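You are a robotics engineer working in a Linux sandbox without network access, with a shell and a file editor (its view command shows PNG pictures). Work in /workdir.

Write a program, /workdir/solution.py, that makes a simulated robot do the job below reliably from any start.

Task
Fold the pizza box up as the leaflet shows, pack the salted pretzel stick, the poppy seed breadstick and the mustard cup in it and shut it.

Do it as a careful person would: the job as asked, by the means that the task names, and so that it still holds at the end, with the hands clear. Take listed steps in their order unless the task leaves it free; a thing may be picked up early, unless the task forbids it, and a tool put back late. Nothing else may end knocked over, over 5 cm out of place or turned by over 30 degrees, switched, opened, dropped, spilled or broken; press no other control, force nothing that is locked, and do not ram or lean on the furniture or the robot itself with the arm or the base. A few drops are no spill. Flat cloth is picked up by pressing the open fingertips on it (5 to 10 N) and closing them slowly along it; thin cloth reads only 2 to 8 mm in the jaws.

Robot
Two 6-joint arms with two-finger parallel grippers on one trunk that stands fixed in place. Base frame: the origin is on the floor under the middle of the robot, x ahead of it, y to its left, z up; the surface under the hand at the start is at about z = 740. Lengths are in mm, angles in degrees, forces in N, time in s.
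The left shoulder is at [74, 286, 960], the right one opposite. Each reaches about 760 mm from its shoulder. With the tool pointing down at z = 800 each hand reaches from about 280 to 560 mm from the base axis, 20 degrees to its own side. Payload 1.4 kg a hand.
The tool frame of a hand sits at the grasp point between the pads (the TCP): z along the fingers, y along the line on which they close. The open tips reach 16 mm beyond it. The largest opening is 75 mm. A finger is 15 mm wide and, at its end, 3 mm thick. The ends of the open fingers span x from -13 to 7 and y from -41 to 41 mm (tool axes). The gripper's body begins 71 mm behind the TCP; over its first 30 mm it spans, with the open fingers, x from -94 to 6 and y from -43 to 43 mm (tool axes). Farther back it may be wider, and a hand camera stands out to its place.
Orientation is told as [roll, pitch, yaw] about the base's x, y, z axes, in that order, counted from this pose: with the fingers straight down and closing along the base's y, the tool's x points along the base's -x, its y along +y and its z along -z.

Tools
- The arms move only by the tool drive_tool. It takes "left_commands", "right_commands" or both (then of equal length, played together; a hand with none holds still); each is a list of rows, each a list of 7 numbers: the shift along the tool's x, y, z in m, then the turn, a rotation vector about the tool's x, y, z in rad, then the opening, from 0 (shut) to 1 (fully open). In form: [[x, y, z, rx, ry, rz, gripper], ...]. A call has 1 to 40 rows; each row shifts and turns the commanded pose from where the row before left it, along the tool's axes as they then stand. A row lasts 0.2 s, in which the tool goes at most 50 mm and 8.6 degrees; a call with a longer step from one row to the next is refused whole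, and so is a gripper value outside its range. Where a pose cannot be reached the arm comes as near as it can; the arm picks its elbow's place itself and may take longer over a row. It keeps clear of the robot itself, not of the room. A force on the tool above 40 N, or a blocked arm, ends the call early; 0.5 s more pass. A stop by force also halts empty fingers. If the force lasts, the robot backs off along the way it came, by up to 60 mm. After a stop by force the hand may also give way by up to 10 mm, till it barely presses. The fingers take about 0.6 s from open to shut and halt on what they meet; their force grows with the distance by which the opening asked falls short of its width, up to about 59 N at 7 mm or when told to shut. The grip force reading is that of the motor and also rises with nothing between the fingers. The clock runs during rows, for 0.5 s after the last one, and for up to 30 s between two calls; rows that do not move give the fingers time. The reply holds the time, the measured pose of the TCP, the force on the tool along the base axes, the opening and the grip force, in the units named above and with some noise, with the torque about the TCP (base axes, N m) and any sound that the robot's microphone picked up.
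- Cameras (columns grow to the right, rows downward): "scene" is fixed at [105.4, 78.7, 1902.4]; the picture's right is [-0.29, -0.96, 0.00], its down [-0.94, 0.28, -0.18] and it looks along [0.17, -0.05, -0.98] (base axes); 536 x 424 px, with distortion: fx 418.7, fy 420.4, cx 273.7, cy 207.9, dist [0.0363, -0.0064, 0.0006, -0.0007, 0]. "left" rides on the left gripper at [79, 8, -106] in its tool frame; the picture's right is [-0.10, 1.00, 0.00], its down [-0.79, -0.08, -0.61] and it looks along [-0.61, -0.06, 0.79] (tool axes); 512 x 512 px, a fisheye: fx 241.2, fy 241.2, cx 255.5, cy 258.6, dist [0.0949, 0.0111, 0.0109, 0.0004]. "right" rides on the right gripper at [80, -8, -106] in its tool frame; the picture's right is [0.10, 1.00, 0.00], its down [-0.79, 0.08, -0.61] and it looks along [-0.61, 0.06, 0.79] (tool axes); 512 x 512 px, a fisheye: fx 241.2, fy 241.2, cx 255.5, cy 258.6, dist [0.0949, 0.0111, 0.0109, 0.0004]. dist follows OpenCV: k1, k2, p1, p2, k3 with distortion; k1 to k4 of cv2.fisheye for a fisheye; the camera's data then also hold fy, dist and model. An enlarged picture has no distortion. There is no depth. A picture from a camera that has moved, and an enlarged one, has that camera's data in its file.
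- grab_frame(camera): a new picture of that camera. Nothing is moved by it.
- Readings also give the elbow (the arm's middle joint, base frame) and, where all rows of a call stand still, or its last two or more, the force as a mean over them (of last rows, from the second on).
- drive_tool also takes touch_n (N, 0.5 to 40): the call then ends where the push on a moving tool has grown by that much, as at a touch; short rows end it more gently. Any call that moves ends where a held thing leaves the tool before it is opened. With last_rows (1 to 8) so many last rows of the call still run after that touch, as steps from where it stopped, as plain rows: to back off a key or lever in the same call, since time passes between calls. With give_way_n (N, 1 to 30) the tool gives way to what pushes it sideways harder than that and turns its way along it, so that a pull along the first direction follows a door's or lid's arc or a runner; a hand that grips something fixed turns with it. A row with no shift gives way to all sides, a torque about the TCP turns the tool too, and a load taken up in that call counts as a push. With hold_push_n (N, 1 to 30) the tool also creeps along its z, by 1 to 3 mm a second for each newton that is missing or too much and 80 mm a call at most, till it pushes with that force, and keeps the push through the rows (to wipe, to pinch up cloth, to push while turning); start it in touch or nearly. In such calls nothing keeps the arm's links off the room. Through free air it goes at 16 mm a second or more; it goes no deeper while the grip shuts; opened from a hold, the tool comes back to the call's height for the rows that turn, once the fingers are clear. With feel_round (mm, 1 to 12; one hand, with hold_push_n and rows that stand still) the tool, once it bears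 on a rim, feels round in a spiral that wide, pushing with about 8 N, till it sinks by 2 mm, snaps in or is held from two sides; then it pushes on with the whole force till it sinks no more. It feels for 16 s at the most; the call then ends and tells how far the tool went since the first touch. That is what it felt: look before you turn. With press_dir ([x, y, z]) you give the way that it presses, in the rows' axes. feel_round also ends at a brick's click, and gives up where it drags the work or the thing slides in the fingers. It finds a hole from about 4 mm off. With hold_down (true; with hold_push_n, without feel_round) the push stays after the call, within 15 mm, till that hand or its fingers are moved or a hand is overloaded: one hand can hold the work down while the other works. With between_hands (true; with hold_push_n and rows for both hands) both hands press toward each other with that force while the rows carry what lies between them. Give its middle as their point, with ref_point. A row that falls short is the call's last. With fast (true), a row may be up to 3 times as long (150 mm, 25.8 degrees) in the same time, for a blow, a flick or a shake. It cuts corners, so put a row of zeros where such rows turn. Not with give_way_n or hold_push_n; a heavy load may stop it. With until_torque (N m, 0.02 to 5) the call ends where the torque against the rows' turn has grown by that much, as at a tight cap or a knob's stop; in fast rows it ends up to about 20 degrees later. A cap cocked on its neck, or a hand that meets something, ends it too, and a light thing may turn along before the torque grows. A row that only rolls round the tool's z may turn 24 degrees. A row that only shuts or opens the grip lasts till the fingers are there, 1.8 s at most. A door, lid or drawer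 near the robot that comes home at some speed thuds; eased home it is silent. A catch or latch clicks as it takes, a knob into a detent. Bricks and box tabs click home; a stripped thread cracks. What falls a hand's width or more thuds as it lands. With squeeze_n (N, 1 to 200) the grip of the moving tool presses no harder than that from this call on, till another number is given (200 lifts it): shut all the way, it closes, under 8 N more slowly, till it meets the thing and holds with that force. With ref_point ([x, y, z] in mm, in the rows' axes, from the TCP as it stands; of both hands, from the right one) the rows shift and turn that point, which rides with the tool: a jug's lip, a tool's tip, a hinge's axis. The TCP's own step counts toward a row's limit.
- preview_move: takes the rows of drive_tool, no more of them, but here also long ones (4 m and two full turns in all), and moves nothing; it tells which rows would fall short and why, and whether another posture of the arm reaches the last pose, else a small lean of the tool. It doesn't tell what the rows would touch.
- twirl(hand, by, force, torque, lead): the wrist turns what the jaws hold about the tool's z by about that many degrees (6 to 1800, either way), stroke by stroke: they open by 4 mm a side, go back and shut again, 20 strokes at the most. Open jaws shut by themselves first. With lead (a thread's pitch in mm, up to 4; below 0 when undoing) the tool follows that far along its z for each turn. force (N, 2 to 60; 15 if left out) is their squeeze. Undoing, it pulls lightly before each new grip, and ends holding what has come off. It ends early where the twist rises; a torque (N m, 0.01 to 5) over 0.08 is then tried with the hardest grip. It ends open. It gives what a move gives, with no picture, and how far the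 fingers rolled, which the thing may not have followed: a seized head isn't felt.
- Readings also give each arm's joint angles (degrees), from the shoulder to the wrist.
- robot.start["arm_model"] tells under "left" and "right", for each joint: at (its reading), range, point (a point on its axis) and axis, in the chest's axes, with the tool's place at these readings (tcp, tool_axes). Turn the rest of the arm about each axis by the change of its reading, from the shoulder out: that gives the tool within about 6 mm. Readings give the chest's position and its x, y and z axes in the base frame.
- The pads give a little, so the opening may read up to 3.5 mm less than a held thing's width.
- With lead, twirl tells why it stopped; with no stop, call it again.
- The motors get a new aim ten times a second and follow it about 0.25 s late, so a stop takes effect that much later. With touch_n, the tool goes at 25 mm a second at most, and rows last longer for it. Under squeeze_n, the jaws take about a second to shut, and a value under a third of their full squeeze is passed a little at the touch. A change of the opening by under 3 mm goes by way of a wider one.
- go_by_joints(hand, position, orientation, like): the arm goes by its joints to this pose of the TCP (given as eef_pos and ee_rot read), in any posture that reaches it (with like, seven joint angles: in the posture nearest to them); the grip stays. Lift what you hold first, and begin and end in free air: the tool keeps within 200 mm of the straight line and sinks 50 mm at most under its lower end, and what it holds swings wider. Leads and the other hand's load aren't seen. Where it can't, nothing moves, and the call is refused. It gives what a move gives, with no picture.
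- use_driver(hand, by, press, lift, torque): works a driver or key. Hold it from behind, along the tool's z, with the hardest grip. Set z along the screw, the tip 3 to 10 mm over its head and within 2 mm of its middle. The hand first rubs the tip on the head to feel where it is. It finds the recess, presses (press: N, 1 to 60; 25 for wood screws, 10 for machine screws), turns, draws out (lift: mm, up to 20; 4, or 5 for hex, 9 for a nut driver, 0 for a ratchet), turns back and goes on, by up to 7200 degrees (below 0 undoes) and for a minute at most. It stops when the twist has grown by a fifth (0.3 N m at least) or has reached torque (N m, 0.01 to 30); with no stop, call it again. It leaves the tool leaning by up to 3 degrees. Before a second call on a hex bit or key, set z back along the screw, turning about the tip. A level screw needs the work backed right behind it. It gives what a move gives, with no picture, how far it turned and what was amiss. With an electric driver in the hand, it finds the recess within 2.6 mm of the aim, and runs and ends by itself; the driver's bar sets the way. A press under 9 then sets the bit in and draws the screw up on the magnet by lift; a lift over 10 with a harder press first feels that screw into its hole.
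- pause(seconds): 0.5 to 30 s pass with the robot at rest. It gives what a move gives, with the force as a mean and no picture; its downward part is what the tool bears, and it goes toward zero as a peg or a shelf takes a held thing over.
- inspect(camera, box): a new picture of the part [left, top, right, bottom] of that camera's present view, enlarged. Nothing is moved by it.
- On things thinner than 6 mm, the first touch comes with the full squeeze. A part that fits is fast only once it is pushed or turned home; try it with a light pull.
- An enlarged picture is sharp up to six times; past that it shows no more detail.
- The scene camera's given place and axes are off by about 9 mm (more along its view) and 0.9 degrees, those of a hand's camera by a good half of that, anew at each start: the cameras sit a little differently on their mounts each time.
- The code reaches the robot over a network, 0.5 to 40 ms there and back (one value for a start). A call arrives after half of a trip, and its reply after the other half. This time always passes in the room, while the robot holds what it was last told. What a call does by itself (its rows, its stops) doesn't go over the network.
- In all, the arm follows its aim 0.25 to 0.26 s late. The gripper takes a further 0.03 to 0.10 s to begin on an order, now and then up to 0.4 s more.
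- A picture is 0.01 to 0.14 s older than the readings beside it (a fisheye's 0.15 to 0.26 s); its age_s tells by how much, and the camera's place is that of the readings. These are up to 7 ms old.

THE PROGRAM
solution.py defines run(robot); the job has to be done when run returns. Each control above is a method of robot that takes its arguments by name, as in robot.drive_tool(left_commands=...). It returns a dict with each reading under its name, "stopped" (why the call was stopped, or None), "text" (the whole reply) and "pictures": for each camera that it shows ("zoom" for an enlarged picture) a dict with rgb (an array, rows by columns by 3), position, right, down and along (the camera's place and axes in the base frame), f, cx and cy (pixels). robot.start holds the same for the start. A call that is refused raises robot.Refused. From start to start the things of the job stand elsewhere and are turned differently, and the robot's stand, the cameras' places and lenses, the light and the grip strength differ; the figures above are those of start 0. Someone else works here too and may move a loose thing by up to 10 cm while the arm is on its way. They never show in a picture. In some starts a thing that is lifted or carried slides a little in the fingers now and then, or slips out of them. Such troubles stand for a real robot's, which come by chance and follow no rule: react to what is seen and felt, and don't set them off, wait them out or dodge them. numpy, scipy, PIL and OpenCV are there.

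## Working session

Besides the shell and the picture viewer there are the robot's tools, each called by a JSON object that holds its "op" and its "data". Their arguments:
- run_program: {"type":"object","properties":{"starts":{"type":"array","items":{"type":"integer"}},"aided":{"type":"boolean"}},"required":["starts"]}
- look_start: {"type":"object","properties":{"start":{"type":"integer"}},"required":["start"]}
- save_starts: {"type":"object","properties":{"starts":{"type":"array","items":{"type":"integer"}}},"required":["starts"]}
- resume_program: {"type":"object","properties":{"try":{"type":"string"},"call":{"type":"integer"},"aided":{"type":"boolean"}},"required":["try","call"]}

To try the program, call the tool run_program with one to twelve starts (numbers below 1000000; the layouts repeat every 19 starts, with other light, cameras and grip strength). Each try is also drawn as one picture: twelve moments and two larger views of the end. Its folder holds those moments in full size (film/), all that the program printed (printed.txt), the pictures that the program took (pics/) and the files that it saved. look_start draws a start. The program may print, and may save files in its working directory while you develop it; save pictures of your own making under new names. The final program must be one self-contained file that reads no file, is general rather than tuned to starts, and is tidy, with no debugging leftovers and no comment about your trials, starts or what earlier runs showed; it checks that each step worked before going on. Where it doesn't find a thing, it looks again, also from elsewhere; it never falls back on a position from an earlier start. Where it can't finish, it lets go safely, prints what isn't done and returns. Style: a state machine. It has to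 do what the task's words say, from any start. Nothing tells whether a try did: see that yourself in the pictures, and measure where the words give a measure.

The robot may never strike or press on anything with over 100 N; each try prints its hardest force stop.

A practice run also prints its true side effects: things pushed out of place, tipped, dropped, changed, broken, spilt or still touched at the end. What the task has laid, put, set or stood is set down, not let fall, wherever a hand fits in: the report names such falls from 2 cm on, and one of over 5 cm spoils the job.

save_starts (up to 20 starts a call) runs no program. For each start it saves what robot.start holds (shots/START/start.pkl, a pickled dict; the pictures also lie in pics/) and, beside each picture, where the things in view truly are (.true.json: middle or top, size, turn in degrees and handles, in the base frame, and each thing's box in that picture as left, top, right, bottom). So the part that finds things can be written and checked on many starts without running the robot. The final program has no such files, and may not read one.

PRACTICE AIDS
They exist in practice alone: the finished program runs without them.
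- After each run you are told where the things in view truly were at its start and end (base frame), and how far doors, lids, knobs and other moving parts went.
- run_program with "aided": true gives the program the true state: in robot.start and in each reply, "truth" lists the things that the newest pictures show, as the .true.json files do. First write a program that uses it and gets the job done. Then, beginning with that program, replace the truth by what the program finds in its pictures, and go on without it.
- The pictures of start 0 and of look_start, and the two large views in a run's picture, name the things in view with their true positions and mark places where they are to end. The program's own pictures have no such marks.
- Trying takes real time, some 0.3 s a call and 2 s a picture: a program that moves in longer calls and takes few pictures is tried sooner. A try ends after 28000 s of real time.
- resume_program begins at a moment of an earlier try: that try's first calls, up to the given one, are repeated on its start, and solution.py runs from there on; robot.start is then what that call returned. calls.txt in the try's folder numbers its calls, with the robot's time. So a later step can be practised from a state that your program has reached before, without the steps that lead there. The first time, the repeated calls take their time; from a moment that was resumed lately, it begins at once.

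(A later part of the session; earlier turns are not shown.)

View /workdir/m.png

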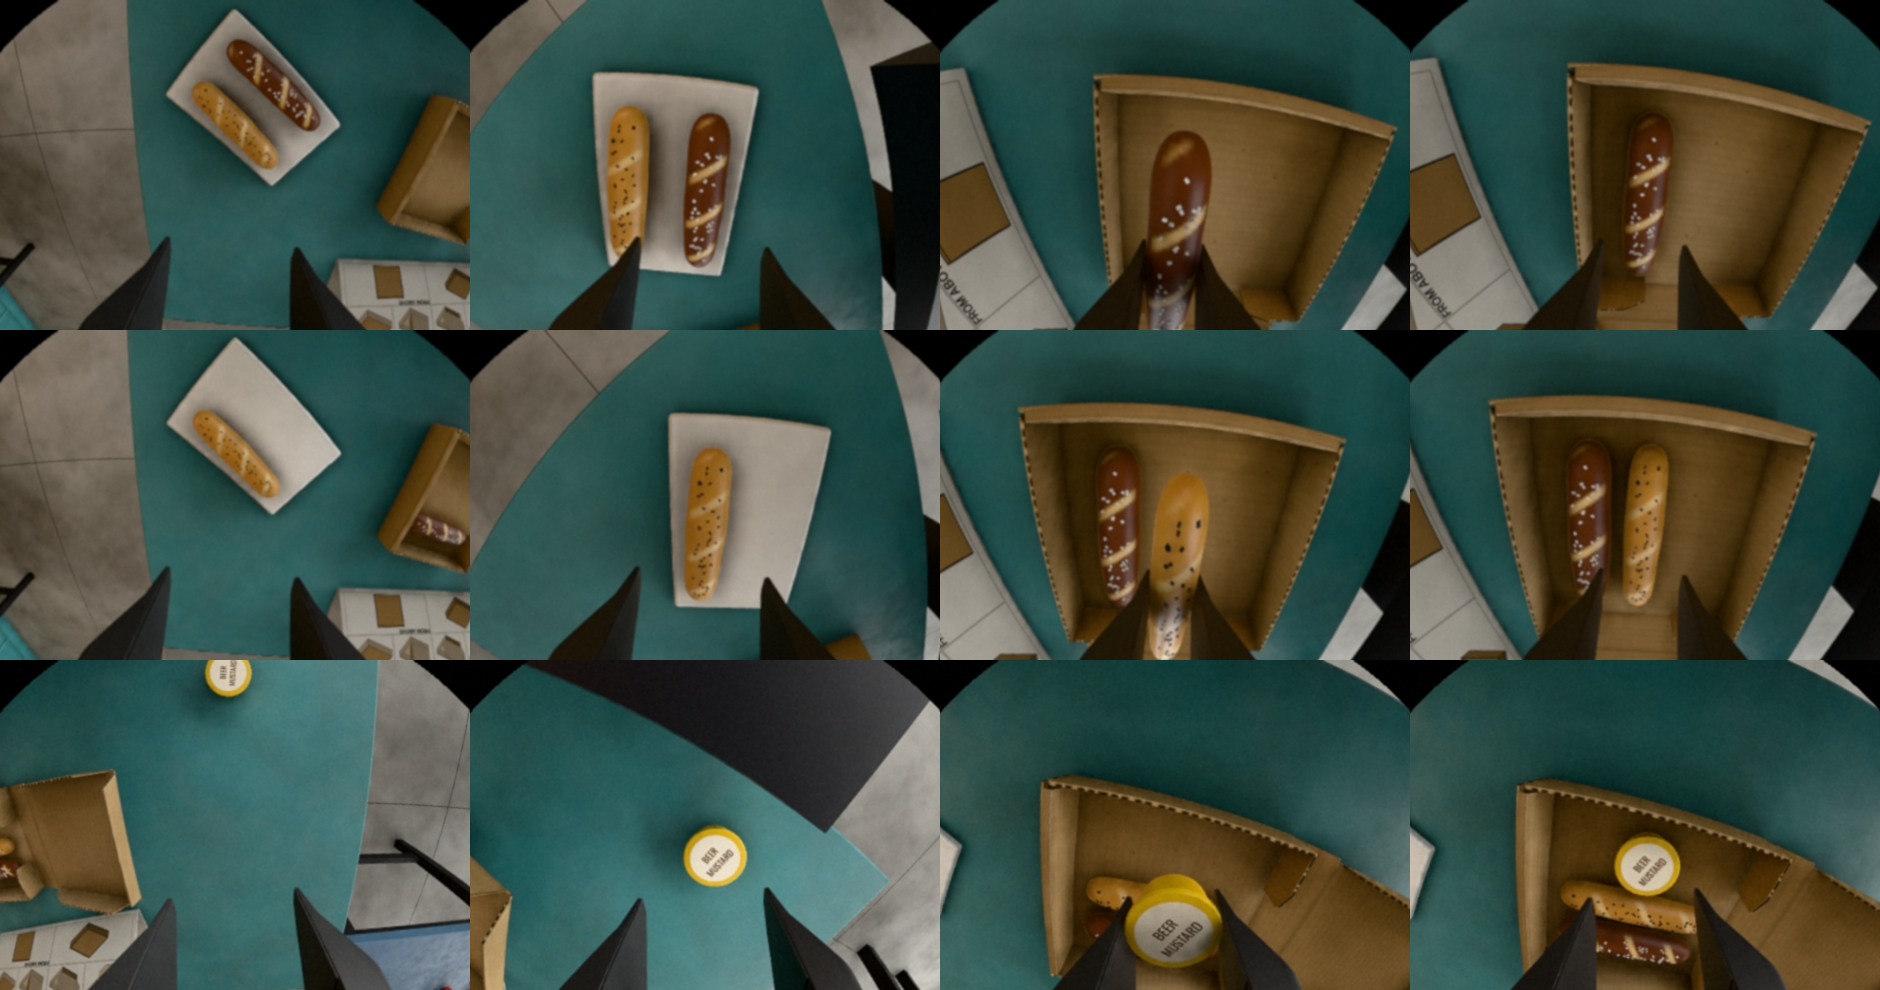

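```bash
cd /workdir && wc -l src/*.py dev/*.py && cat mk.sh && cat src/a_base.py src/b_motion.py
```

```text
    99 src/a_base.py
   255 src/b_motion.py
   142 src/c_box.py
   257 src/d_sight.py
    93 src/e_survey.py
    38 src/f_things.py
   474 src/g_hands.py
   227 src/h_job.py
    23 dev/arm1.py
     4 dev/cal12.py
    41 dev/dry.py
    15 dev/ev.py
    47 dev/exp.py
    15 dev/lib0.py
    72 dev/lib1.py
    44 dev/off.py
    31 dev/offline_cal.py
   201 dev/prims.py
   201 dev/prims_079.py
   115 dev/prims_inner_first.py
   114 dev/rig.py
    18 dev/rig2.py
    80 dev/vis1.py
  2606 total
# usage: sh mk.sh "TRUTH=1;STOP='pack'" [run call]
(cat src/*.py; echo; echo "TRUTH=0; STOP=None; SCENE=0; STATE=None; $1"; [ -n "$2" ] && echo "STATE='$(cat runs/$2_start*/s$3.hex)'"; cat dev/rig.py) > solution.py; python3 -m py_compile solution.py
"""Folds a pizza box from its flat blank, packs two bread sticks and a mustard cup and shuts it."""
import re
from collections import Counter, namedtuple
from copy import copy
from itertools import product
from operator import itemgetter

import cv2
import numpy as np
from scipy.spatial.transform import Rotation

X, Y, Z = np.eye(3)
ZERO = np.zeros(3)
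HANDS = ('left', 'right')
TABLE = 740.0


class Upset(Exception):
    """A move did not run as planned."""


class Lost(Upset):
    """The box is not where the hands look for it."""


class GiveUp(Exception):
    """A step cannot be finished."""


# ---------------------------------------------------------------- geometry

def vec(*values):
    return np.array(values, float)


def norm(v):
    return float(np.linalg.norm(v))


def unit(v):
    return np.asarray(v, float) / norm(v)


def sind(a):
    return np.sin(np.radians(a))


def cosd(a):
    return np.cos(np.radians(a))


def atand(y, x):
    return np.degrees(np.arctan2(y, x))


def wrap(a, period=360.0):
    return (a + period / 2) % period - period / 2


def cross(a, b):
    return vec(a[1] * b[2] - a[2] * b[1], a[2] * b[0] - a[0] * b[2], a[0] * b[1] - a[1] * b[0])


def rx(a):
    c, s = cosd(a), sind(a)
    return np.array([[1, 0, 0], [0, c, -s], [0, s, c]])


def ry(a):
    c, s = cosd(a), sind(a)
    return np.array([[c, 0, s], [0, 1, 0], [-s, 0, c]])


def rz(a):
    c, s = cosd(a), sind(a)
    return np.array([[c, -s, 0], [s, c, 0], [0, 0, 1]])


def turn(w):
    """Matrix of a rotation vector in degrees."""
    return cv2.Rodrigues(np.radians(np.asarray(w, float)))[0]


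def turn_of(R):
    """Rotation vector of a matrix, in degrees."""
    return np.degrees(Rotation.from_matrix(R).as_rotvec())


def axes(z, x):
    """Tool axes with the fingers along z and the camera toward x."""
    z = unit(z)
    x = unit(x - z * (z @ x))
    return np.column_stack([x, cross(z, x), z])


def camera_axes(picture):
    return np.column_stack([picture['right'], picture['down'], picture['along']])


# ---------------------------------------------------------------- arms

SHOULDER = {'left': vec(60, 300, 960), 'right': vec(60, -300, 960)}
STIFFNESS = np.radians([80, 80, 80, 10, 10, 10])   # N m per degree
FRICTION_LAG = vec(.2, .48, .4, .3, .32, .28)      # degrees
FLEX = vec(.05, .05, .05, .45, .7, .5)             # degrees per N m that the readings miss
JOINT_LIMIT = vec(148, 118, 174, 88.5, 88.5, 118)
MAX_LEAD = 115                                     # mm by which a command may lie beyond the tool
TIP = 15.5
OPEN = 75.0
FREE = 34                                          # mm per row in free air

# Where the TCP truly is to be, the opening, the force that the tool point `at` is to exert,
# and how many mm a row may cover on the way there.
Goal = namedtuple('Goal', 'p R opening force at step', defaults=(ZERO, ZERO, 30))


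def chain(hand, q):
    """TCP, tool axes and the (point, axis) of each joint."""
    p, R = SHOULDER[hand], rz(q[0])
    joints = [(p, Z)]
    for link, angle in ((vec(20, 0, 0), q[1]), (vec(0, 0, 264), q[2]), (vec(-60, 0, 245), q[3])):
        p = p + R @ link
        joints.append((p, R[:, 1]))
        R = R @ ry(angle)
    p = p + R[:, 2] * 73.9
    joints.append((p, -R[:, 0]))
    R = R @ rx(-q[4])
    joints.append((p, -R[:, 2]))
    R = R @ rz(-q[5])
    return p + R @ vec(44, 0, 166.7), R, joints


def solve_joints(hand, p, R):
    """Joint angles for a pose, and the room left to the nearest limit (about degrees)."""
    wrist = p - R @ vec(44, 0, 166.7) - SHOULDER[hand]
    q1 = atand(wrist[1], wrist[0])
    out, across, z = vec(cosd(q1), sind(q1), 0), vec(-sind(q1), cosd(q1), 0), R[:, 2]
    link = unit(z - across * (across @ z))
    reach = wrist - 73.9 * link - 20 * out
    bend = np.degrees(np.arccos(np.clip((reach @ reach - 264 ** 2 - 252.2 ** 2) / (528 * 252.2), -1, .99)))
    q2 = atand(reach @ out, reach[2]) - atand(252.2 * sind(bend), 264 + 252.2 * cosd(bend))
    q3 = bend + 13.78
    side = cross(link, across)
    q = vec(q1, q2, q3, atand(link @ out, link[2]) % 360 - q2 - q3, np.degrees(np.arcsin(across @ z)),
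            atand(cross(side, R[:, 0]) @ z, -side @ R[:, 0]))
    return q, min((513 - norm(reach)) / 3, *(JOINT_LIMIT - abs(q)))


def jacobian(joints, point):
    """Joint torques (N m) per newton at a point."""
    return np.array([cross(axis, point - origin) for origin, axis in joints]) / 1000


def true_pose(hand, cal, q):
    """Tool pose at joint readings q; cal holds joint offsets, sag and the shoulder's error."""
    _, R, joints = chain(hand, q)
    at = [origin for origin, _ in joints]
    masses = (((at[1] + at[2]) / 2, 1.4), ((at[2] + at[3]) / 2, 1.0),
              ((at[3] + at[4]) / 2 + joints[4][1] * 40, .45), (at[4] + R[:, 2] * 50, 1.0))
    q = q + cal[:6]
    for i in range(1, 5):
        lever = sum(m * (c - at[i]) for c, m in masses[i - 1:])
        q[i] += cal[5 + i] * cross(lever, joints[i][1])[2] * .00981
    p, R, _ = chain(hand, q)
    base = turn(cal[13:16])
    return base @ (p - SHOULDER[hand]) + SHOULDER[hand] + cal[10:13], base @ R


def blend(a, b, t):
    R = a.R @ turn(turn_of(a.R.T @ b.R) * t)
    return Goal(a.p + (b.p - a.p) * t, R, a.opening + (b.opening - a.opening) * t,
                a.force + (b.force - a.force) * t, a.at + (b.at - a.at) * t)


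def raised(goal, lift, **changes):
    return goal._replace(p=goal.p + lift * Z, **changes)


class Arm:
    """Turns true goals into commands, allowing for the soft joints and their friction."""

    def __init__(self, hand, reply):
        self.hand = hand
        self.side = 1 if hand == 'left' else -1
        self.cal = np.r_[np.zeros(6), FLEX[1:5], np.zeros(12)]
        self.read(reply)
        self.resync(self.width)
        (p, R), picture = self.reading, reply['pictures'][hand]
        self.mount = R.T @ (picture['position'] - p), R.T @ camera_axes(picture)

    def read(self, reply):
        R = Rotation.from_euler('xyz', reply[self.hand + '_ee_rot'], degrees=True).as_matrix()
        self.reading = vec(*reply[self.hand + '_eef_pos']), R * vec(-1, 1, -1)
        self.q = solve_joints(self.hand, *self.reading)[0]
        self.width = reply[self.hand + '_grip_width']

    def resync(self, opening):
        self.command = self.reading
        self.q_command = self.q
        self.q_wanted = self.q
        self.heading = np.zeros(6)
        self.goal = Goal(*true_pose(self.hand, self.cal, self.q), opening)

    def recalibrate(self, cal):
        self.cal = cal
        self.goal = Goal(*true_pose(self.hand, cal, self.q_wanted), self.goal.opening)

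    def load(self):
        """Joint torques by which the arm presses on something."""
        return STIFFNESS * (self.q_command - FRICTION_LAG * self.heading - self.q)

    def pose(self):
        return true_pose(self.hand, self.cal, self.q - FLEX * self.load())

    def camera(self, cal, p, R):
        """Place and axes of the hand's camera at a tool pose."""
        return p + R @ (self.mount[0] + cal[16:19]), R @ turn(cal[19:]) @ self.mount[1]

    def lag(self):
        """How far the working point of the tool is from its goal."""
        p, R = self.pose()
        return self.goal.p - p + (self.goal.R - R) @ self.goal.at

    def aim(self, goal):
        """Joint command for a goal, and its room to the limits."""
        p, R = goal.p, goal.R
        q, room = solve_joints(self.hand, p, R)
        for _ in range(2):
            p_true, R_true = true_pose(self.hand, self.cal, q)
            p_read, R_read, _ = chain(self.hand, q)
            q, room = solve_joints(self.hand, p + p_read - p_true, R @ R_true.T @ R_read)
        p, R, joints = chain(self.hand, q)
        J = jacobian(joints, p + R @ goal.at)
        lead = (1 / STIFFNESS + FLEX) * (J @ goal.force)
        q = q + lead * min(1, MAX_LEAD / (norm(J.T @ np.radians(lead)) * 1000 + 1e-6))
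        return np.clip(q, -JOINT_LIMIT, JOINT_LIMIT), min(room, q[2] - 22, *(JOINT_LIMIT - abs(q)))

    def outward(self, point):
        return unit((point - SHOULDER[self.hand]) * (1, 1, 0))

    def within_reach(self, goal):
        """The goal with the fingers leaning outward by as much as it takes to reach it."""
        axis = cross(self.outward(goal.p), Z)
        for lean in range(0, 50, 4):
            R = turn(axis * lean) @ goal.R
            leaning = goal._replace(p=goal.p + (goal.R - R) @ goal.at, R=R)
            if self.aim(leaning)[1] > 2:
                return leaning
        return goal

    def path(self, goals):
        """(joints, opening) for each row of a way through the goals: straight, or by the joints in free air."""
        rows = []
        for goal in goals:
            start = self.goal
            (first, _), (last, room) = self.aim(start), self.aim(goal)
            if room < -3:
                raise Upset(f'the {self.hand} hand cannot reach {goal.p.round()}')
            count = int(np.ceil(max(norm(goal.p - start.p) / goal.step, norm(turn_of(start.R.T @ goal.R)) / 7,
                                    norm(goal.force - start.force) / 7, 1e-6,
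                                    abs(last - first).max() / 8 * (goal.step == FREE))))
            for t in np.arange(1, count + 1) / count:
                between = blend(start, goal, t)
                rows.append((first + (last - first) * t if goal.step == FREE else self.aim(between)[0], between.opening))
            self.goal = goal
        return rows

    def commands(self, q, opening):
        """Commanded poses, one for each row, that take the arm to these joint angles."""
        self.heading = np.clip(self.heading + (q - self.q_wanted) / .3, -1, 1)
        self.q_wanted = q
        start, self.q_command = self.q_command, q + FRICTION_LAG * self.heading
        (p0, R0, _), (p, R, _) = chain(self.hand, start), chain(self.hand, self.q_command)
        count = int(max(norm(p - p0) / 40, norm(turn_of(R0.T @ R)) / 8.2)) + 1
        count += count > 1
        return [Goal(*chain(self.hand, start + (self.q_command - start) * (i + 1) / count)[:2], opening)
                for i in range(count)]

    def rows(self, commands):
        rows, (p0, R0) = [], self.command
        for p, R, opening, *_ in commands:
            rows.append([*(R0.T @ (p - p0) / 1000).tolist(), *np.radians(turn_of(R0.T @ R)).tolist(),
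                         float(np.clip(opening / OPEN, 0, 1))])
            p0, R0 = p, R
        return rows


class Body:
    """Both arms behind one way of moving."""

    def __init__(self, robot):
        self.robot = robot
        self.reply = robot.start
        self.arms = {hand: Arm(hand, robot.start) for hand in HANDS}
        self.clicks = 0

    def ask(self, control, **arguments):
        reply = getattr(self.robot, control)(**arguments)
        self.clicks += reply['text'].count('click')
        return reply

    def do(self, control, **arguments):
        self.reply = self.ask(control, **arguments)
        for arm in self.arms.values():
            arm.read(self.reply)

    def wait(self, seconds):
        self.do('pause', seconds=seconds)

    def resync(self):
        """Makes the commands agree with where the arms are after a stop."""
        for hand, arm in self.arms.items():
            arm.resync(arm.width)
            self.do('go_by_joints', hand=hand, position=self.reply[hand + '_eef_pos'],
                    orientation=self.reply[hand + '_ee_rot'])

    def move(self, ways, **options):
        """Moves arms through their goals together."""
        paths = {arm: arm.path(goals) for arm, goals in ways.items()}
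        length = max(map(len, paths.values()))
        index = 0
        while index < length:
            batch = {arm: [] for arm in paths}
            size = 0
            while index < length and size < 30:
                for arm, path in paths.items():
                    batch[arm] += arm.commands(*path[min(index, len(path) - 1)])
                size = max(map(len, batch.values()))
                for commands in batch.values():
                    commands += commands[-1:] * (size - len(commands))
                index += 1
            self.do('drive_tool', **self.cleared(batch), **options)
            for arm, commands in batch.items():
                arm.command = commands[-1][:2]
                arm.q_command = solve_joints(arm.hand, *arm.command)[0]
            if self.reply['stopped'] or 'hand out' in self.reply['text']:
                raise Upset(self.reply['stopped'] or 'a pose was out of reach')

    def cleared(self, batch):
        """Rows for these commands; those that a push would lead into the trunk are moved off it."""
        for _ in range(9):
            rows = {arm.hand + '_commands': arm.rows(commands) for arm, commands in batch.items()}
            text = self.ask('preview_move', **rows)['text']
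            short = re.search(r'(left|right) hand would fall short: row ([\d, ]+) \(row \d+: ([^;]*)', text)
            if not short:
                return rows
            if 'body' not in short[3]:
                break
            commands = batch[self.arms[short[1]]]
            for i in map(int, short[2].split(',')):
                commands[i - 1] = commands[i - 1]._replace(p=commands[i - 1].p + 5 * X)
        raise Upset(text)
```

```bash
cd /workdir && cat src/c_box.py src/d_sight.py
```

```text
# ---------------------------------------------------------------- the blank

def mirrored(polygon):
    return [(-u, v) for u, v in polygon][::-1]


def symmetric(half):
    return half + mirrored(half)


# Box frame: u across the blank and away from the robot, v toward the lid, z up from the table.
Panel = namedtuple('Panel', 'parent pivot out outline')
WALL = 51.5
SIDE = [(96.5, -99.5), (148, -99.5), (148, 99.5), (96.5, 99.5)]
FRONT_EAR = [(99.5, -159), (135, -159), (146, -138), (146, -98.2), (99.5, -98.2)]
BACK_EAR = [(100.5, 98.2), (146, 98.2), (146, 137), (136, 157), (100.5, 157)]
WING = [(92.2, 158.5), (101, 161), (110, 166.5), (119, 176), (126.5, 187), (136, 206), (136, 323), (92.2, 340)]
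PANELS = {
    'base': Panel(None, ZERO, Y, symmetric([(96.5, -101.5), (96.5, 101.5)])),
    'far side': Panel('base', 96.5 * X, X, SIDE),
    'near side': Panel('base', -96.5 * X, -X, mirrored(SIDE)),
    'far front ear': Panel('far side', -98.2 * Y, -Y, FRONT_EAR),
    'near front ear': Panel('near side', -98.2 * Y, -Y, mirrored(FRONT_EAR)),
    'far back ear': Panel('far side', 98.2 * Y, Y, BACK_EAR),
    'near back ear': Panel('near side', 98.2 * Y, Y, mirrored(BACK_EAR)),
    'front wall': Panel('base', -101.5 * Y, -Y, symmetric([(98, -152.7), (98, -101.5)])),
    'wall top': Panel('front wall', -152.7 * Y, -Y, symmetric([(94.5, -159.6), (94.5, -152.7)])),
    'inner wall': Panel('wall top', -159.6 * Y, -Y,
                        symmetric([(36, -210), (39, -213), (68, -213), (71, -210), (91, -210), (94, -159.6)])),
    'back wall': Panel('base', 101.5 * Y, Y, symmetric([(97, 101.5), (97, 152.5)])),
    'lid': Panel('back wall', 152.5 * Y, Y, symmetric([(92.2, 152.5), (92.2, 345.5)])),
    'far wing': Panel('lid', 92.2 * X, X, WING),
    'near wing': Panel('lid', -92.2 * X, -X, mirrored(WING)),
    'flap': Panel('lid', 345.5 * Y, Y, symmetric([(88, 345.5), (75.5, 390)])),
}
SIDES, WINGS = ('near side', 'far side'), ('near wing', 'far wing')


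class Box:
    """Pose of the blank on the table, how far it is tipped up about its front crease, and each crease's angle."""

    def __init__(self, x, y, yaw, angles=None, tip=0.0):
        self.pose = vec(x, y, yaw)
        self.angles = angles or dict.fromkeys(PANELS, 0.0)
        self.tip = tip
        self.lid_side = 1 if cosd(yaw) > 0 else -1
        level, pivot = rz(yaw) * vec(self.lid_side, 1, 1), PANELS['front wall'].pivot + 1.5 * Z
        self.axes = level @ rx(tip)
        self.origin = vec(x, y, TABLE) + (level - self.axes) @ pivot

    def moved(self, change):
        return Box(*(self.pose + change), self.angles, self.tip)

    def folded(self, angles):
        return Box(*self.pose, {**self.angles, **angles}, self.tip)

    def tipped(self, tip):
        return Box(*self.pose, self.angles, tip)

    def near(self, other, slack):
        x, y, yaw = other.pose - self.pose
        return (abs(vec(x, y, wrap(yaw))) < slack).all()

    def frames(self):
        """For each panel, the rotation and shift that take it from the flat blank to its place in the box frame."""
        frames = {}
        for name, panel in PANELS.items():
            R, t = frames.get(panel.parent, (np.eye(3), 1.5 * Z))
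            fold = turn(cross(panel.out, Z) * self.angles[name])
            frames[name] = R @ fold, t + R @ (panel.pivot - fold @ panel.pivot)
        return frames

    def place(self, flat, owner):
        """Where points of the flat blank are in the box frame; owner numbers their panels."""
        R, t = map(np.array, zip(*self.frames().values()))
        return np.einsum('nij,...nj->...ni', R[owner], flat) + t[owner]

    def hinge(self, name, along=0.0):
        """A point of a crease, the way to the panel's free edge, and the way in which it folds."""
        panel = PANELS[name]
        R, t = self.frames()[name]
        return R @ (panel.pivot + along * abs(cross(panel.out, Z))) + t, R @ panel.out, R[:, 2]

    def world(self, point):
        return self.origin + np.asarray(point) @ self.axes.T

    def local(self, point):
        return (point - self.origin) @ self.axes

    def goal(self, point, fingers, camera, width, pad=None, depth=0.0, force=ZERO, opening=None, step=30):
        """Goal that puts a fingertip at a point; pad picks the finger on that side, depth a place up its pad."""
        R = axes(self.axes @ fingers, self.axes @ camera)
        at = vec(1, 0 if pad is None else np.sign(R[:, 1] @ self.axes @ pad) * width / 2, TIP - depth)
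        return Goal(self.world(point) - R @ at, R, width if opening is None else opening, self.axes @ force, at, step)


def draw_blank():
    """Map of the flat blank with the number of the panel at each millimetre."""
    chart = np.full((620, 320), -1, np.int16)
    for number, panel in enumerate(PANELS.values()):
        cv2.fillPoly(chart, [np.int32((np.array(panel.outline) + (160, 220)) * 16)], number, shift=4)
    return chart


def panel_at(flat, chart=draw_blank()):
    return chart[np.clip(flat[..., 1] + 220.5, 0, 619).astype(int), np.clip(flat[..., 0] + 160.5, 0, 319).astype(int)]


def trace_rims():
    """Points all round each panel, the way out of the panel there, and the panel's number."""
    rows = []
    for number, panel in enumerate(PANELS.values()):
        corners = [vec(*corner, 0) for corner in panel.outline]
        for a, b in zip(corners, corners[1:] + corners[:1]):
            count = max(1, round(norm(b - a) / 6))
            rows += [(a + (b - a) * (i + .5) / count, cross(unit(b - a), Z), number) for i in range(count)]
    return map(np.array, zip(*rows))


RIM, RIM_OUT, RIM_PANEL = trace_rims()
RIM_NEIGHBOUR = np.where(panel_at(RIM + RIM_OUT * 1.1) < 0, -1, panel_at(RIM + RIM_OUT * 2))


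def moving_with(names):
    """For each panel, whether it moves with one of these creases."""
    moves = {None: False}
    for name, panel in PANELS.items():
        moves[name] = name in names or moves[panel.parent]
    return np.array([moves[name] for name in PANELS])


def first_hit(box, eye, points):
    """At what share of the way from the eye to each point (box frame) the first panel lies."""
    nearest = np.full(points.shape[:-1], np.inf)
    for number, (R, t) in enumerate(box.frames().values()):
        start, way = (eye - t) @ R, (points - eye) @ R
        share = -start[2] / (way[..., 2] + 1e-9)
        hit = (share > 0) & (panel_at(start + way * share[..., None]) == number)
        nearest[hit] = np.minimum(nearest, share)[hit]
    return nearest


# ---------------------------------------------------------------- seeing the box

def sample(layer, pixels):
    flat = pixels.reshape(-1, pixels.shape[-2], 2).astype('f4')
    values = cv2.remap(layer.astype('f4', copy=False), flat, None, cv2.INTER_LINEAR)
    return values.reshape(pixels.shape[:-1] + layer.shape[2:])


class View:
    """A picture, the place of its camera, and which of its pixels show card or table."""

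    def __init__(self, picture):
        self.p = vec(*picture['position'])
        self.R = camera_axes(picture)
        self.f = vec(picture['f'], picture.get('fy', picture['f']))
        self.centre = vec(picture['cx'], picture['cy'])
        self.dist = picture.get('dist', np.zeros(4))
        self.fisheye = picture.get('model') == 'fisheye'
        self.image = cv2.GaussianBlur(picture['rgb'].astype('f4'), (0, 0), .7)
        red, green, blue = np.log(self.image + 4).transpose(2, 0, 1)
        self.redness, self.yellowness = red - green, green - blue
        self.warmth = self.image[..., 0] - .7 * self.image[..., 1]
        self.detail = cv2.GaussianBlur(np.hypot(*np.gradient(np.log(self.image[..., 0] + 15))), (0, 0), 1.0)
        self.sort(self.image.max(2) > 18)

    def sort(self, seen):
        self.seen = seen
        self.card = np.float32(seen & (self.redness > .06) & (self.redness + self.yellowness > .4))
        self.table = np.float32(seen & (self.redness < -.15) & (self.yellowness > -.2))
        self.ground = np.maximum(self.table, (seen & (self.image[..., 1] > 75)) - self.card)
        self.vote = self.card - .5 * (self.table + self.ground)

    def hide_hand(self, p, R, width):
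        """Leaves out the pixels that show the camera's own hand."""
        solids = [[(x, y, z) for x in (12, -40, -94) for y in (-56, 0, 56) for z in (-64, -100, -140)]]
        for side in (1, -1):
            finger = ((6, -1, 17), (6, 4, 17), (-5, -1, 17), (8, -1, -71), (8, 27, -62), (8, 24, -46), (-77, -1, -71))
            solids.append([(x, side * (y + width / 2), z) for x, y, z in finger])
        hand = np.zeros(self.seen.shape, np.uint8)
        for solid in solids:
            cv2.fillConvexPoly(hand, cv2.convexHull(np.int32(self.pixels(p + np.array(solid) @ R.T))), 1)
        self.sort(self.seen & (cv2.dilate(hand, np.ones((5, 5), np.uint8)) == 0))

    def moved(self, change):
        view = copy(self)
        view.p, view.R = self.p + change[:3], turn(change[3:]) @ self.R
        return view

    def pixels(self, points):
        ray = (points - self.p) @ self.R
        off_axis = np.hypot(ray[..., 0], ray[..., 1]) + 1e-9
        angle = np.minimum(np.arctan2(off_axis, ray[..., 2]), 1.35 if self.fisheye else 1.0)
        radius, terms = (angle, self.dist[:4]) if self.fisheye else (np.tan(angle), self.dist[:2])
        radius = radius * np.polyval([*terms[::-1], 1], radius ** 2)
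        return ray[..., :2] * (radius / off_axis)[..., None] * self.f + self.centre


# Rim points by number, the shift from each to the card's surface, their pixels, the way across the edge
# in the picture, and whether the edge has no card behind it.
Edges = namedtuple('Edges', 'index shift pixel across outer')


def some(edges, chosen):
    return Edges(*(part[chosen] for part in edges))


def expected_edges(view, box):
    """The edges that a box in this state would show."""
    eye = box.local(view.p)
    point, beyond, above = box.place(np.array([RIM, RIM + RIM_OUT, RIM + Z]), RIM_PANEL)
    out, normal = beyond - point, above - point
    aside = np.cross(np.cross(normal, out), point - eye)
    aside /= np.linalg.norm(aside, axis=1)[:, None]
    straight, one, other = first_hit(box, eye, np.array([point, point + 5 * aside, point - 5 * aside]))
    outer = np.isinf(one) != np.isinf(other)
    aside[np.isfinite(one)] *= -1
    cut = RIM_NEIGHBOUR < 0
    bent = (RIM_NEIGHBOUR < RIM_PANEL) & (outer | (vec(*box.angles.values())[RIM_PANEL] > 30))
    shift = aside * (outer * np.where(cut, 1.5 * abs((aside * normal).sum(1)), 1.4))[:, None]
    pixel, ahead, past = view.pixels(box.world(point + shift + np.array([0 * out, np.cross(normal, out), aside])))
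    across = (ahead - pixel)[:, ::-1] * (1, -1)
    across *= (np.sign((across * (past - pixel)).sum(1)) / (np.linalg.norm(across, axis=1) + 1e-9))[:, None]
    shown = (cut | bent) & ((1 - straight) * np.linalg.norm(point - eye, axis=1) < 3) & (sample(view.seen, pixel) > .9)
    return Edges(np.flatnonzero(shown), shift[shown], pixel[shown], across[shown], outer[shown])


def find_edges(view, edges, reach):
    """Those of the expected edges that the picture shows within reach pixels, at the pixels where it does."""
    steps = np.arange(-reach - 6, reach + 6.1, .5)
    if not len(edges.index):
        return edges
    line = edges.pixel[:, None] + edges.across[:, None] * steps[:, None]
    card = sample(view.card, line)
    behind = np.where(edges.outer[:, None], sample(view.ground, line), card)
    slope = np.where(edges.outer[:, None], -np.gradient(sample(view.warmth, line), axis=1),
                     .5 * abs(np.gradient(sample(view.image[..., 0], line), axis=1)))
    middle = np.arange(12, len(steps) - 12)
    suits = sum(card[:, middle - k] for k in range(4, 10)) * sum(behind[:, middle + k] for k in range(5, 11)) > 25
    strength = suits * slope[:, middle]
    best = (strength * np.exp(-.5 * (steps[middle] / reach) ** 2)).argmax(1)
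    rows, near = np.arange(len(best)), middle[best][:, None] + np.arange(-4, 5)
    weight = slope[rows[:, None], near]
    weight = np.maximum(weight - .3 * weight.max(1)[:, None], 1e-9)
    offset = (weight * steps[near]).sum(1) / weight.sum(1)
    found = strength[rows, best] > 1.2
    return some(edges._replace(pixel=edges.pixel + edges.across * offset[:, None]), found)


def edge_misses(view, box, edges):
    point = box.world(box.place(RIM[edges.index], RIM_PANEL[edges.index]) + edges.shift)
    return ((view.pixels(point) - edges.pixel) * edges.across).sum(1)


def settle(misses, weight, start, spread, scale):
    """A few robust Gauss-Newton steps; spread tells how far from zero each unknown is likely to be."""
    x = start
    for _ in range(3):
        miss = misses(x)
        J = np.column_stack([(misses(x + .01 * step) - miss) / .01 for step in np.eye(len(x))])
        change = np.zeros(len(x))
        for _ in range(6):
            trust = weight / (1 + ((miss + J @ change) / scale) ** 2) / (2 * scale) ** 2
            change = -np.linalg.solve((J.T * trust) @ J + np.diag(spread ** -2.0),
                                      (J.T * trust) @ miss + x / spread ** 2)
        x = x + change
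        if abs(change).max() < 1:
            break
    return x


def fit(box, views, reaches, creases=(), ignored=(), box_slack=(30, 30, 8), camera_slack=(.8, .2)):
    """Box and views, shifted and folded so that the edges agree.

    creases tells by about how much each may change; the panels that move with the ignored ones do not count.
    """
    spread = np.r_[box_slack, [creases[name] for name in creases], np.tile(np.repeat(camera_slack, 3), len(views))]
    counts = ~moving_with(ignored)[RIM_PANEL]

    def state(x):
        angles = {name: box.angles[name] + change for name, change in zip(creases, x[3:])}
        nudges = x[3 + len(creases):].reshape(-1, 6)
        return box.moved(x[:3]).folded(angles), [view.moved(nudge) for view, nudge in zip(views, nudges)]

    def misses(x):
        guess, cameras = state(x)
        return np.concatenate([edge_misses(view, guess, edges) for view, edges in zip(cameras, found)])

    unknowns = np.zeros(len(spread))
    for reach in reaches:
        now, moved = state(unknowns)
        found = [find_edges(view, expected_edges(view, now), reach) for view in moved]
        inner = .05 * (len(creases) > 0 and reach < 7)
        weight = np.concatenate([np.where(edges.outer, 1, inner) * counts[edges.index] for edges in found])
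        unknowns = settle(misses, weight, unknowns, spread, reach / 5)
    return state(unknowns)


def agreement(box, views, ignored=()):
    """Share of the box's outline, where not hidden, that the pictures confirm."""
    confirmed, visible = 0, 12
    for view in views:
        edges = expected_edges(view, box)
        edges = some(edges, edges.outer & ~moving_with(ignored)[RIM_PANEL[edges.index]])
        if len(edges.index):
            sides = edges.pixel + np.multiply.outer((-4, 4), edges.across)
            visible += (sample(view.card + view.ground, sides).min(0) > .5).sum()
            confirmed += (abs(edge_misses(view, box, find_edges(view, edges, 3))) < 2.5).sum()
    return confirmed / visible


def coverage(box, views):
    """By how many pixels the box covers more card than table."""
    score, rim = 0.0, box.world(box.place(RIM, RIM_PANEL))
    for view in views:
        pixels, cover = np.int32(view.pixels(rim) * 4), np.zeros(view.vote[::2, ::2].shape, np.uint8)
        for number in range(len(PANELS)):
            cv2.fillPoly(cover, [pixels[RIM_PANEL == number]], 1, shift=3)
        score += 4 * view.vote[::2, ::2][cover > 0].sum()
    return score


def likeness(box, views):
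    """The coverage, and more for each cut edge that shows against other card."""
    score = coverage(box, views)
    for view in views:
        edges = expected_edges(view, box)
        edges = some(edges, ~edges.outer & (RIM_NEIGHBOUR[edges.index] < 0))
        if len(edges.index):
            line = np.log(sample(view.image[..., 0], edges.pixel + np.multiply.outer((-2.5, 0, 2.5), edges.across)) + 15)
            score += 150 * (np.minimum(np.ptp(line, axis=0), .25) - .1).sum()
    return score


def search(box, views, shift, swing, ignored=()):
    """The pose, up to shift mm and swing degrees away, at which the box covers most card and has least around it."""
    flat = np.mgrid[-140:141:28, -200:381:29, 0:1].reshape(3, -1).T.astype(float)
    flat = flat[(panel_at(flat) >= 0) & ~moving_with(ignored)[panel_at(flat)]]
    inside = box.place(flat, panel_at(flat))
    around = box.place(RIM + 14 * RIM_OUT, RIM_PANEL)[::4]
    around = around[np.isinf(first_hit(box, 1e4 * Z, around)) & (around[:, 2] < 5)]
    signs = np.r_[np.ones(len(inside)), -.5 * np.ones(len(around))]
    shifts = np.mgrid[-shift:shift + 1:15, -shift:shift + 1:15, 0:1].reshape(3, -1).T
    changes = []
    for yaw in range(-swing, swing + 1, 6):
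        points = box.moved(yaw * Z).world(np.vstack([inside, around])) + shifts[:, None]
        score = sum(sample(view.vote, view.pixels(points)) for view in views) @ signs
        changes.append((score.max(), *shifts[score.argmax(), :2], yaw))
    return box.moved(max(changes)[1:])


# The flat blank as one picture shows it, the view placed to suit it, and how well the two agree.
Sighting = namedtuple('Sighting', 'box view agreement')


def sight_blank(view, guess, shift, swing):
    box = fit(search(guess, [view], shift, swing), [view], (20, 12))[0]
    views = fit(box, [view], (30, 20, 10, 5, 3, 3), box_slack=(1e-3,) * 3, camera_slack=(25, 5))[1]
    return Sighting(box, views[0], agreement(box, views))


def find_blank(view):
    sightings = (sight_blank(view, Box(420, 0, yaw), 270, 60) for yaw in (0, 180))
    return max(sightings, key=lambda sighting: sighting.agreement)


def follow(box, views, unsure):
    """The state near to this one that looks most like the views; unsure lists the angles that some creases may have."""
    loose = {side: 4 for side in SIDES if box.angles[side] > 5 and box.angles['inner wall'] < 80}
    box = fit(box, views, (14, 8, 4), loose, unsure, box_slack=(8, 8, 3))[0]
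    if not unsure:
        return box
    creases = {**dict.fromkeys(SIDES if 'front wall' in unsure else loose, 4), **dict.fromkeys(unsure, 10)}

    def refined(options, score):
        options = sorted(options, key=lambda option: score(option, views))[-2:]
        fits = [fit(option, views, (12, 6, 3), creases, box_slack=(3, 3, 1))[0] for option in options]
        return [(likeness(option, views), option) for option in fits]

    results = refined([box], coverage)
    if len(unsure) > 1:
        mixes = np.random.default_rng(0).permutation(list(product(*unsure.values())))[:400]
        results += refined([box.folded(dict(zip(unsure, mix))) for mix in mixes], coverage)
    for name, angles in unsure.items():
        box = max(results, key=itemgetter(0))[1]
        results += refined([box.folded({name: angle}) for angle in angles], likeness)
    return max(results, key=itemgetter(0))[1]


def track(box, views, unsure):
    """The box as the views show it, also if it has been moved; None if they do not show it."""
    options = [follow(box, views, unsure)]
    if agreement(options[0], views) < .75:
        options.append(follow(search(box, views, 135, 36, unsure), views, unsure))
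    best = max(options, key=lambda option: coverage(option, views))
    return best if agreement(best, views) > .45 else None
```

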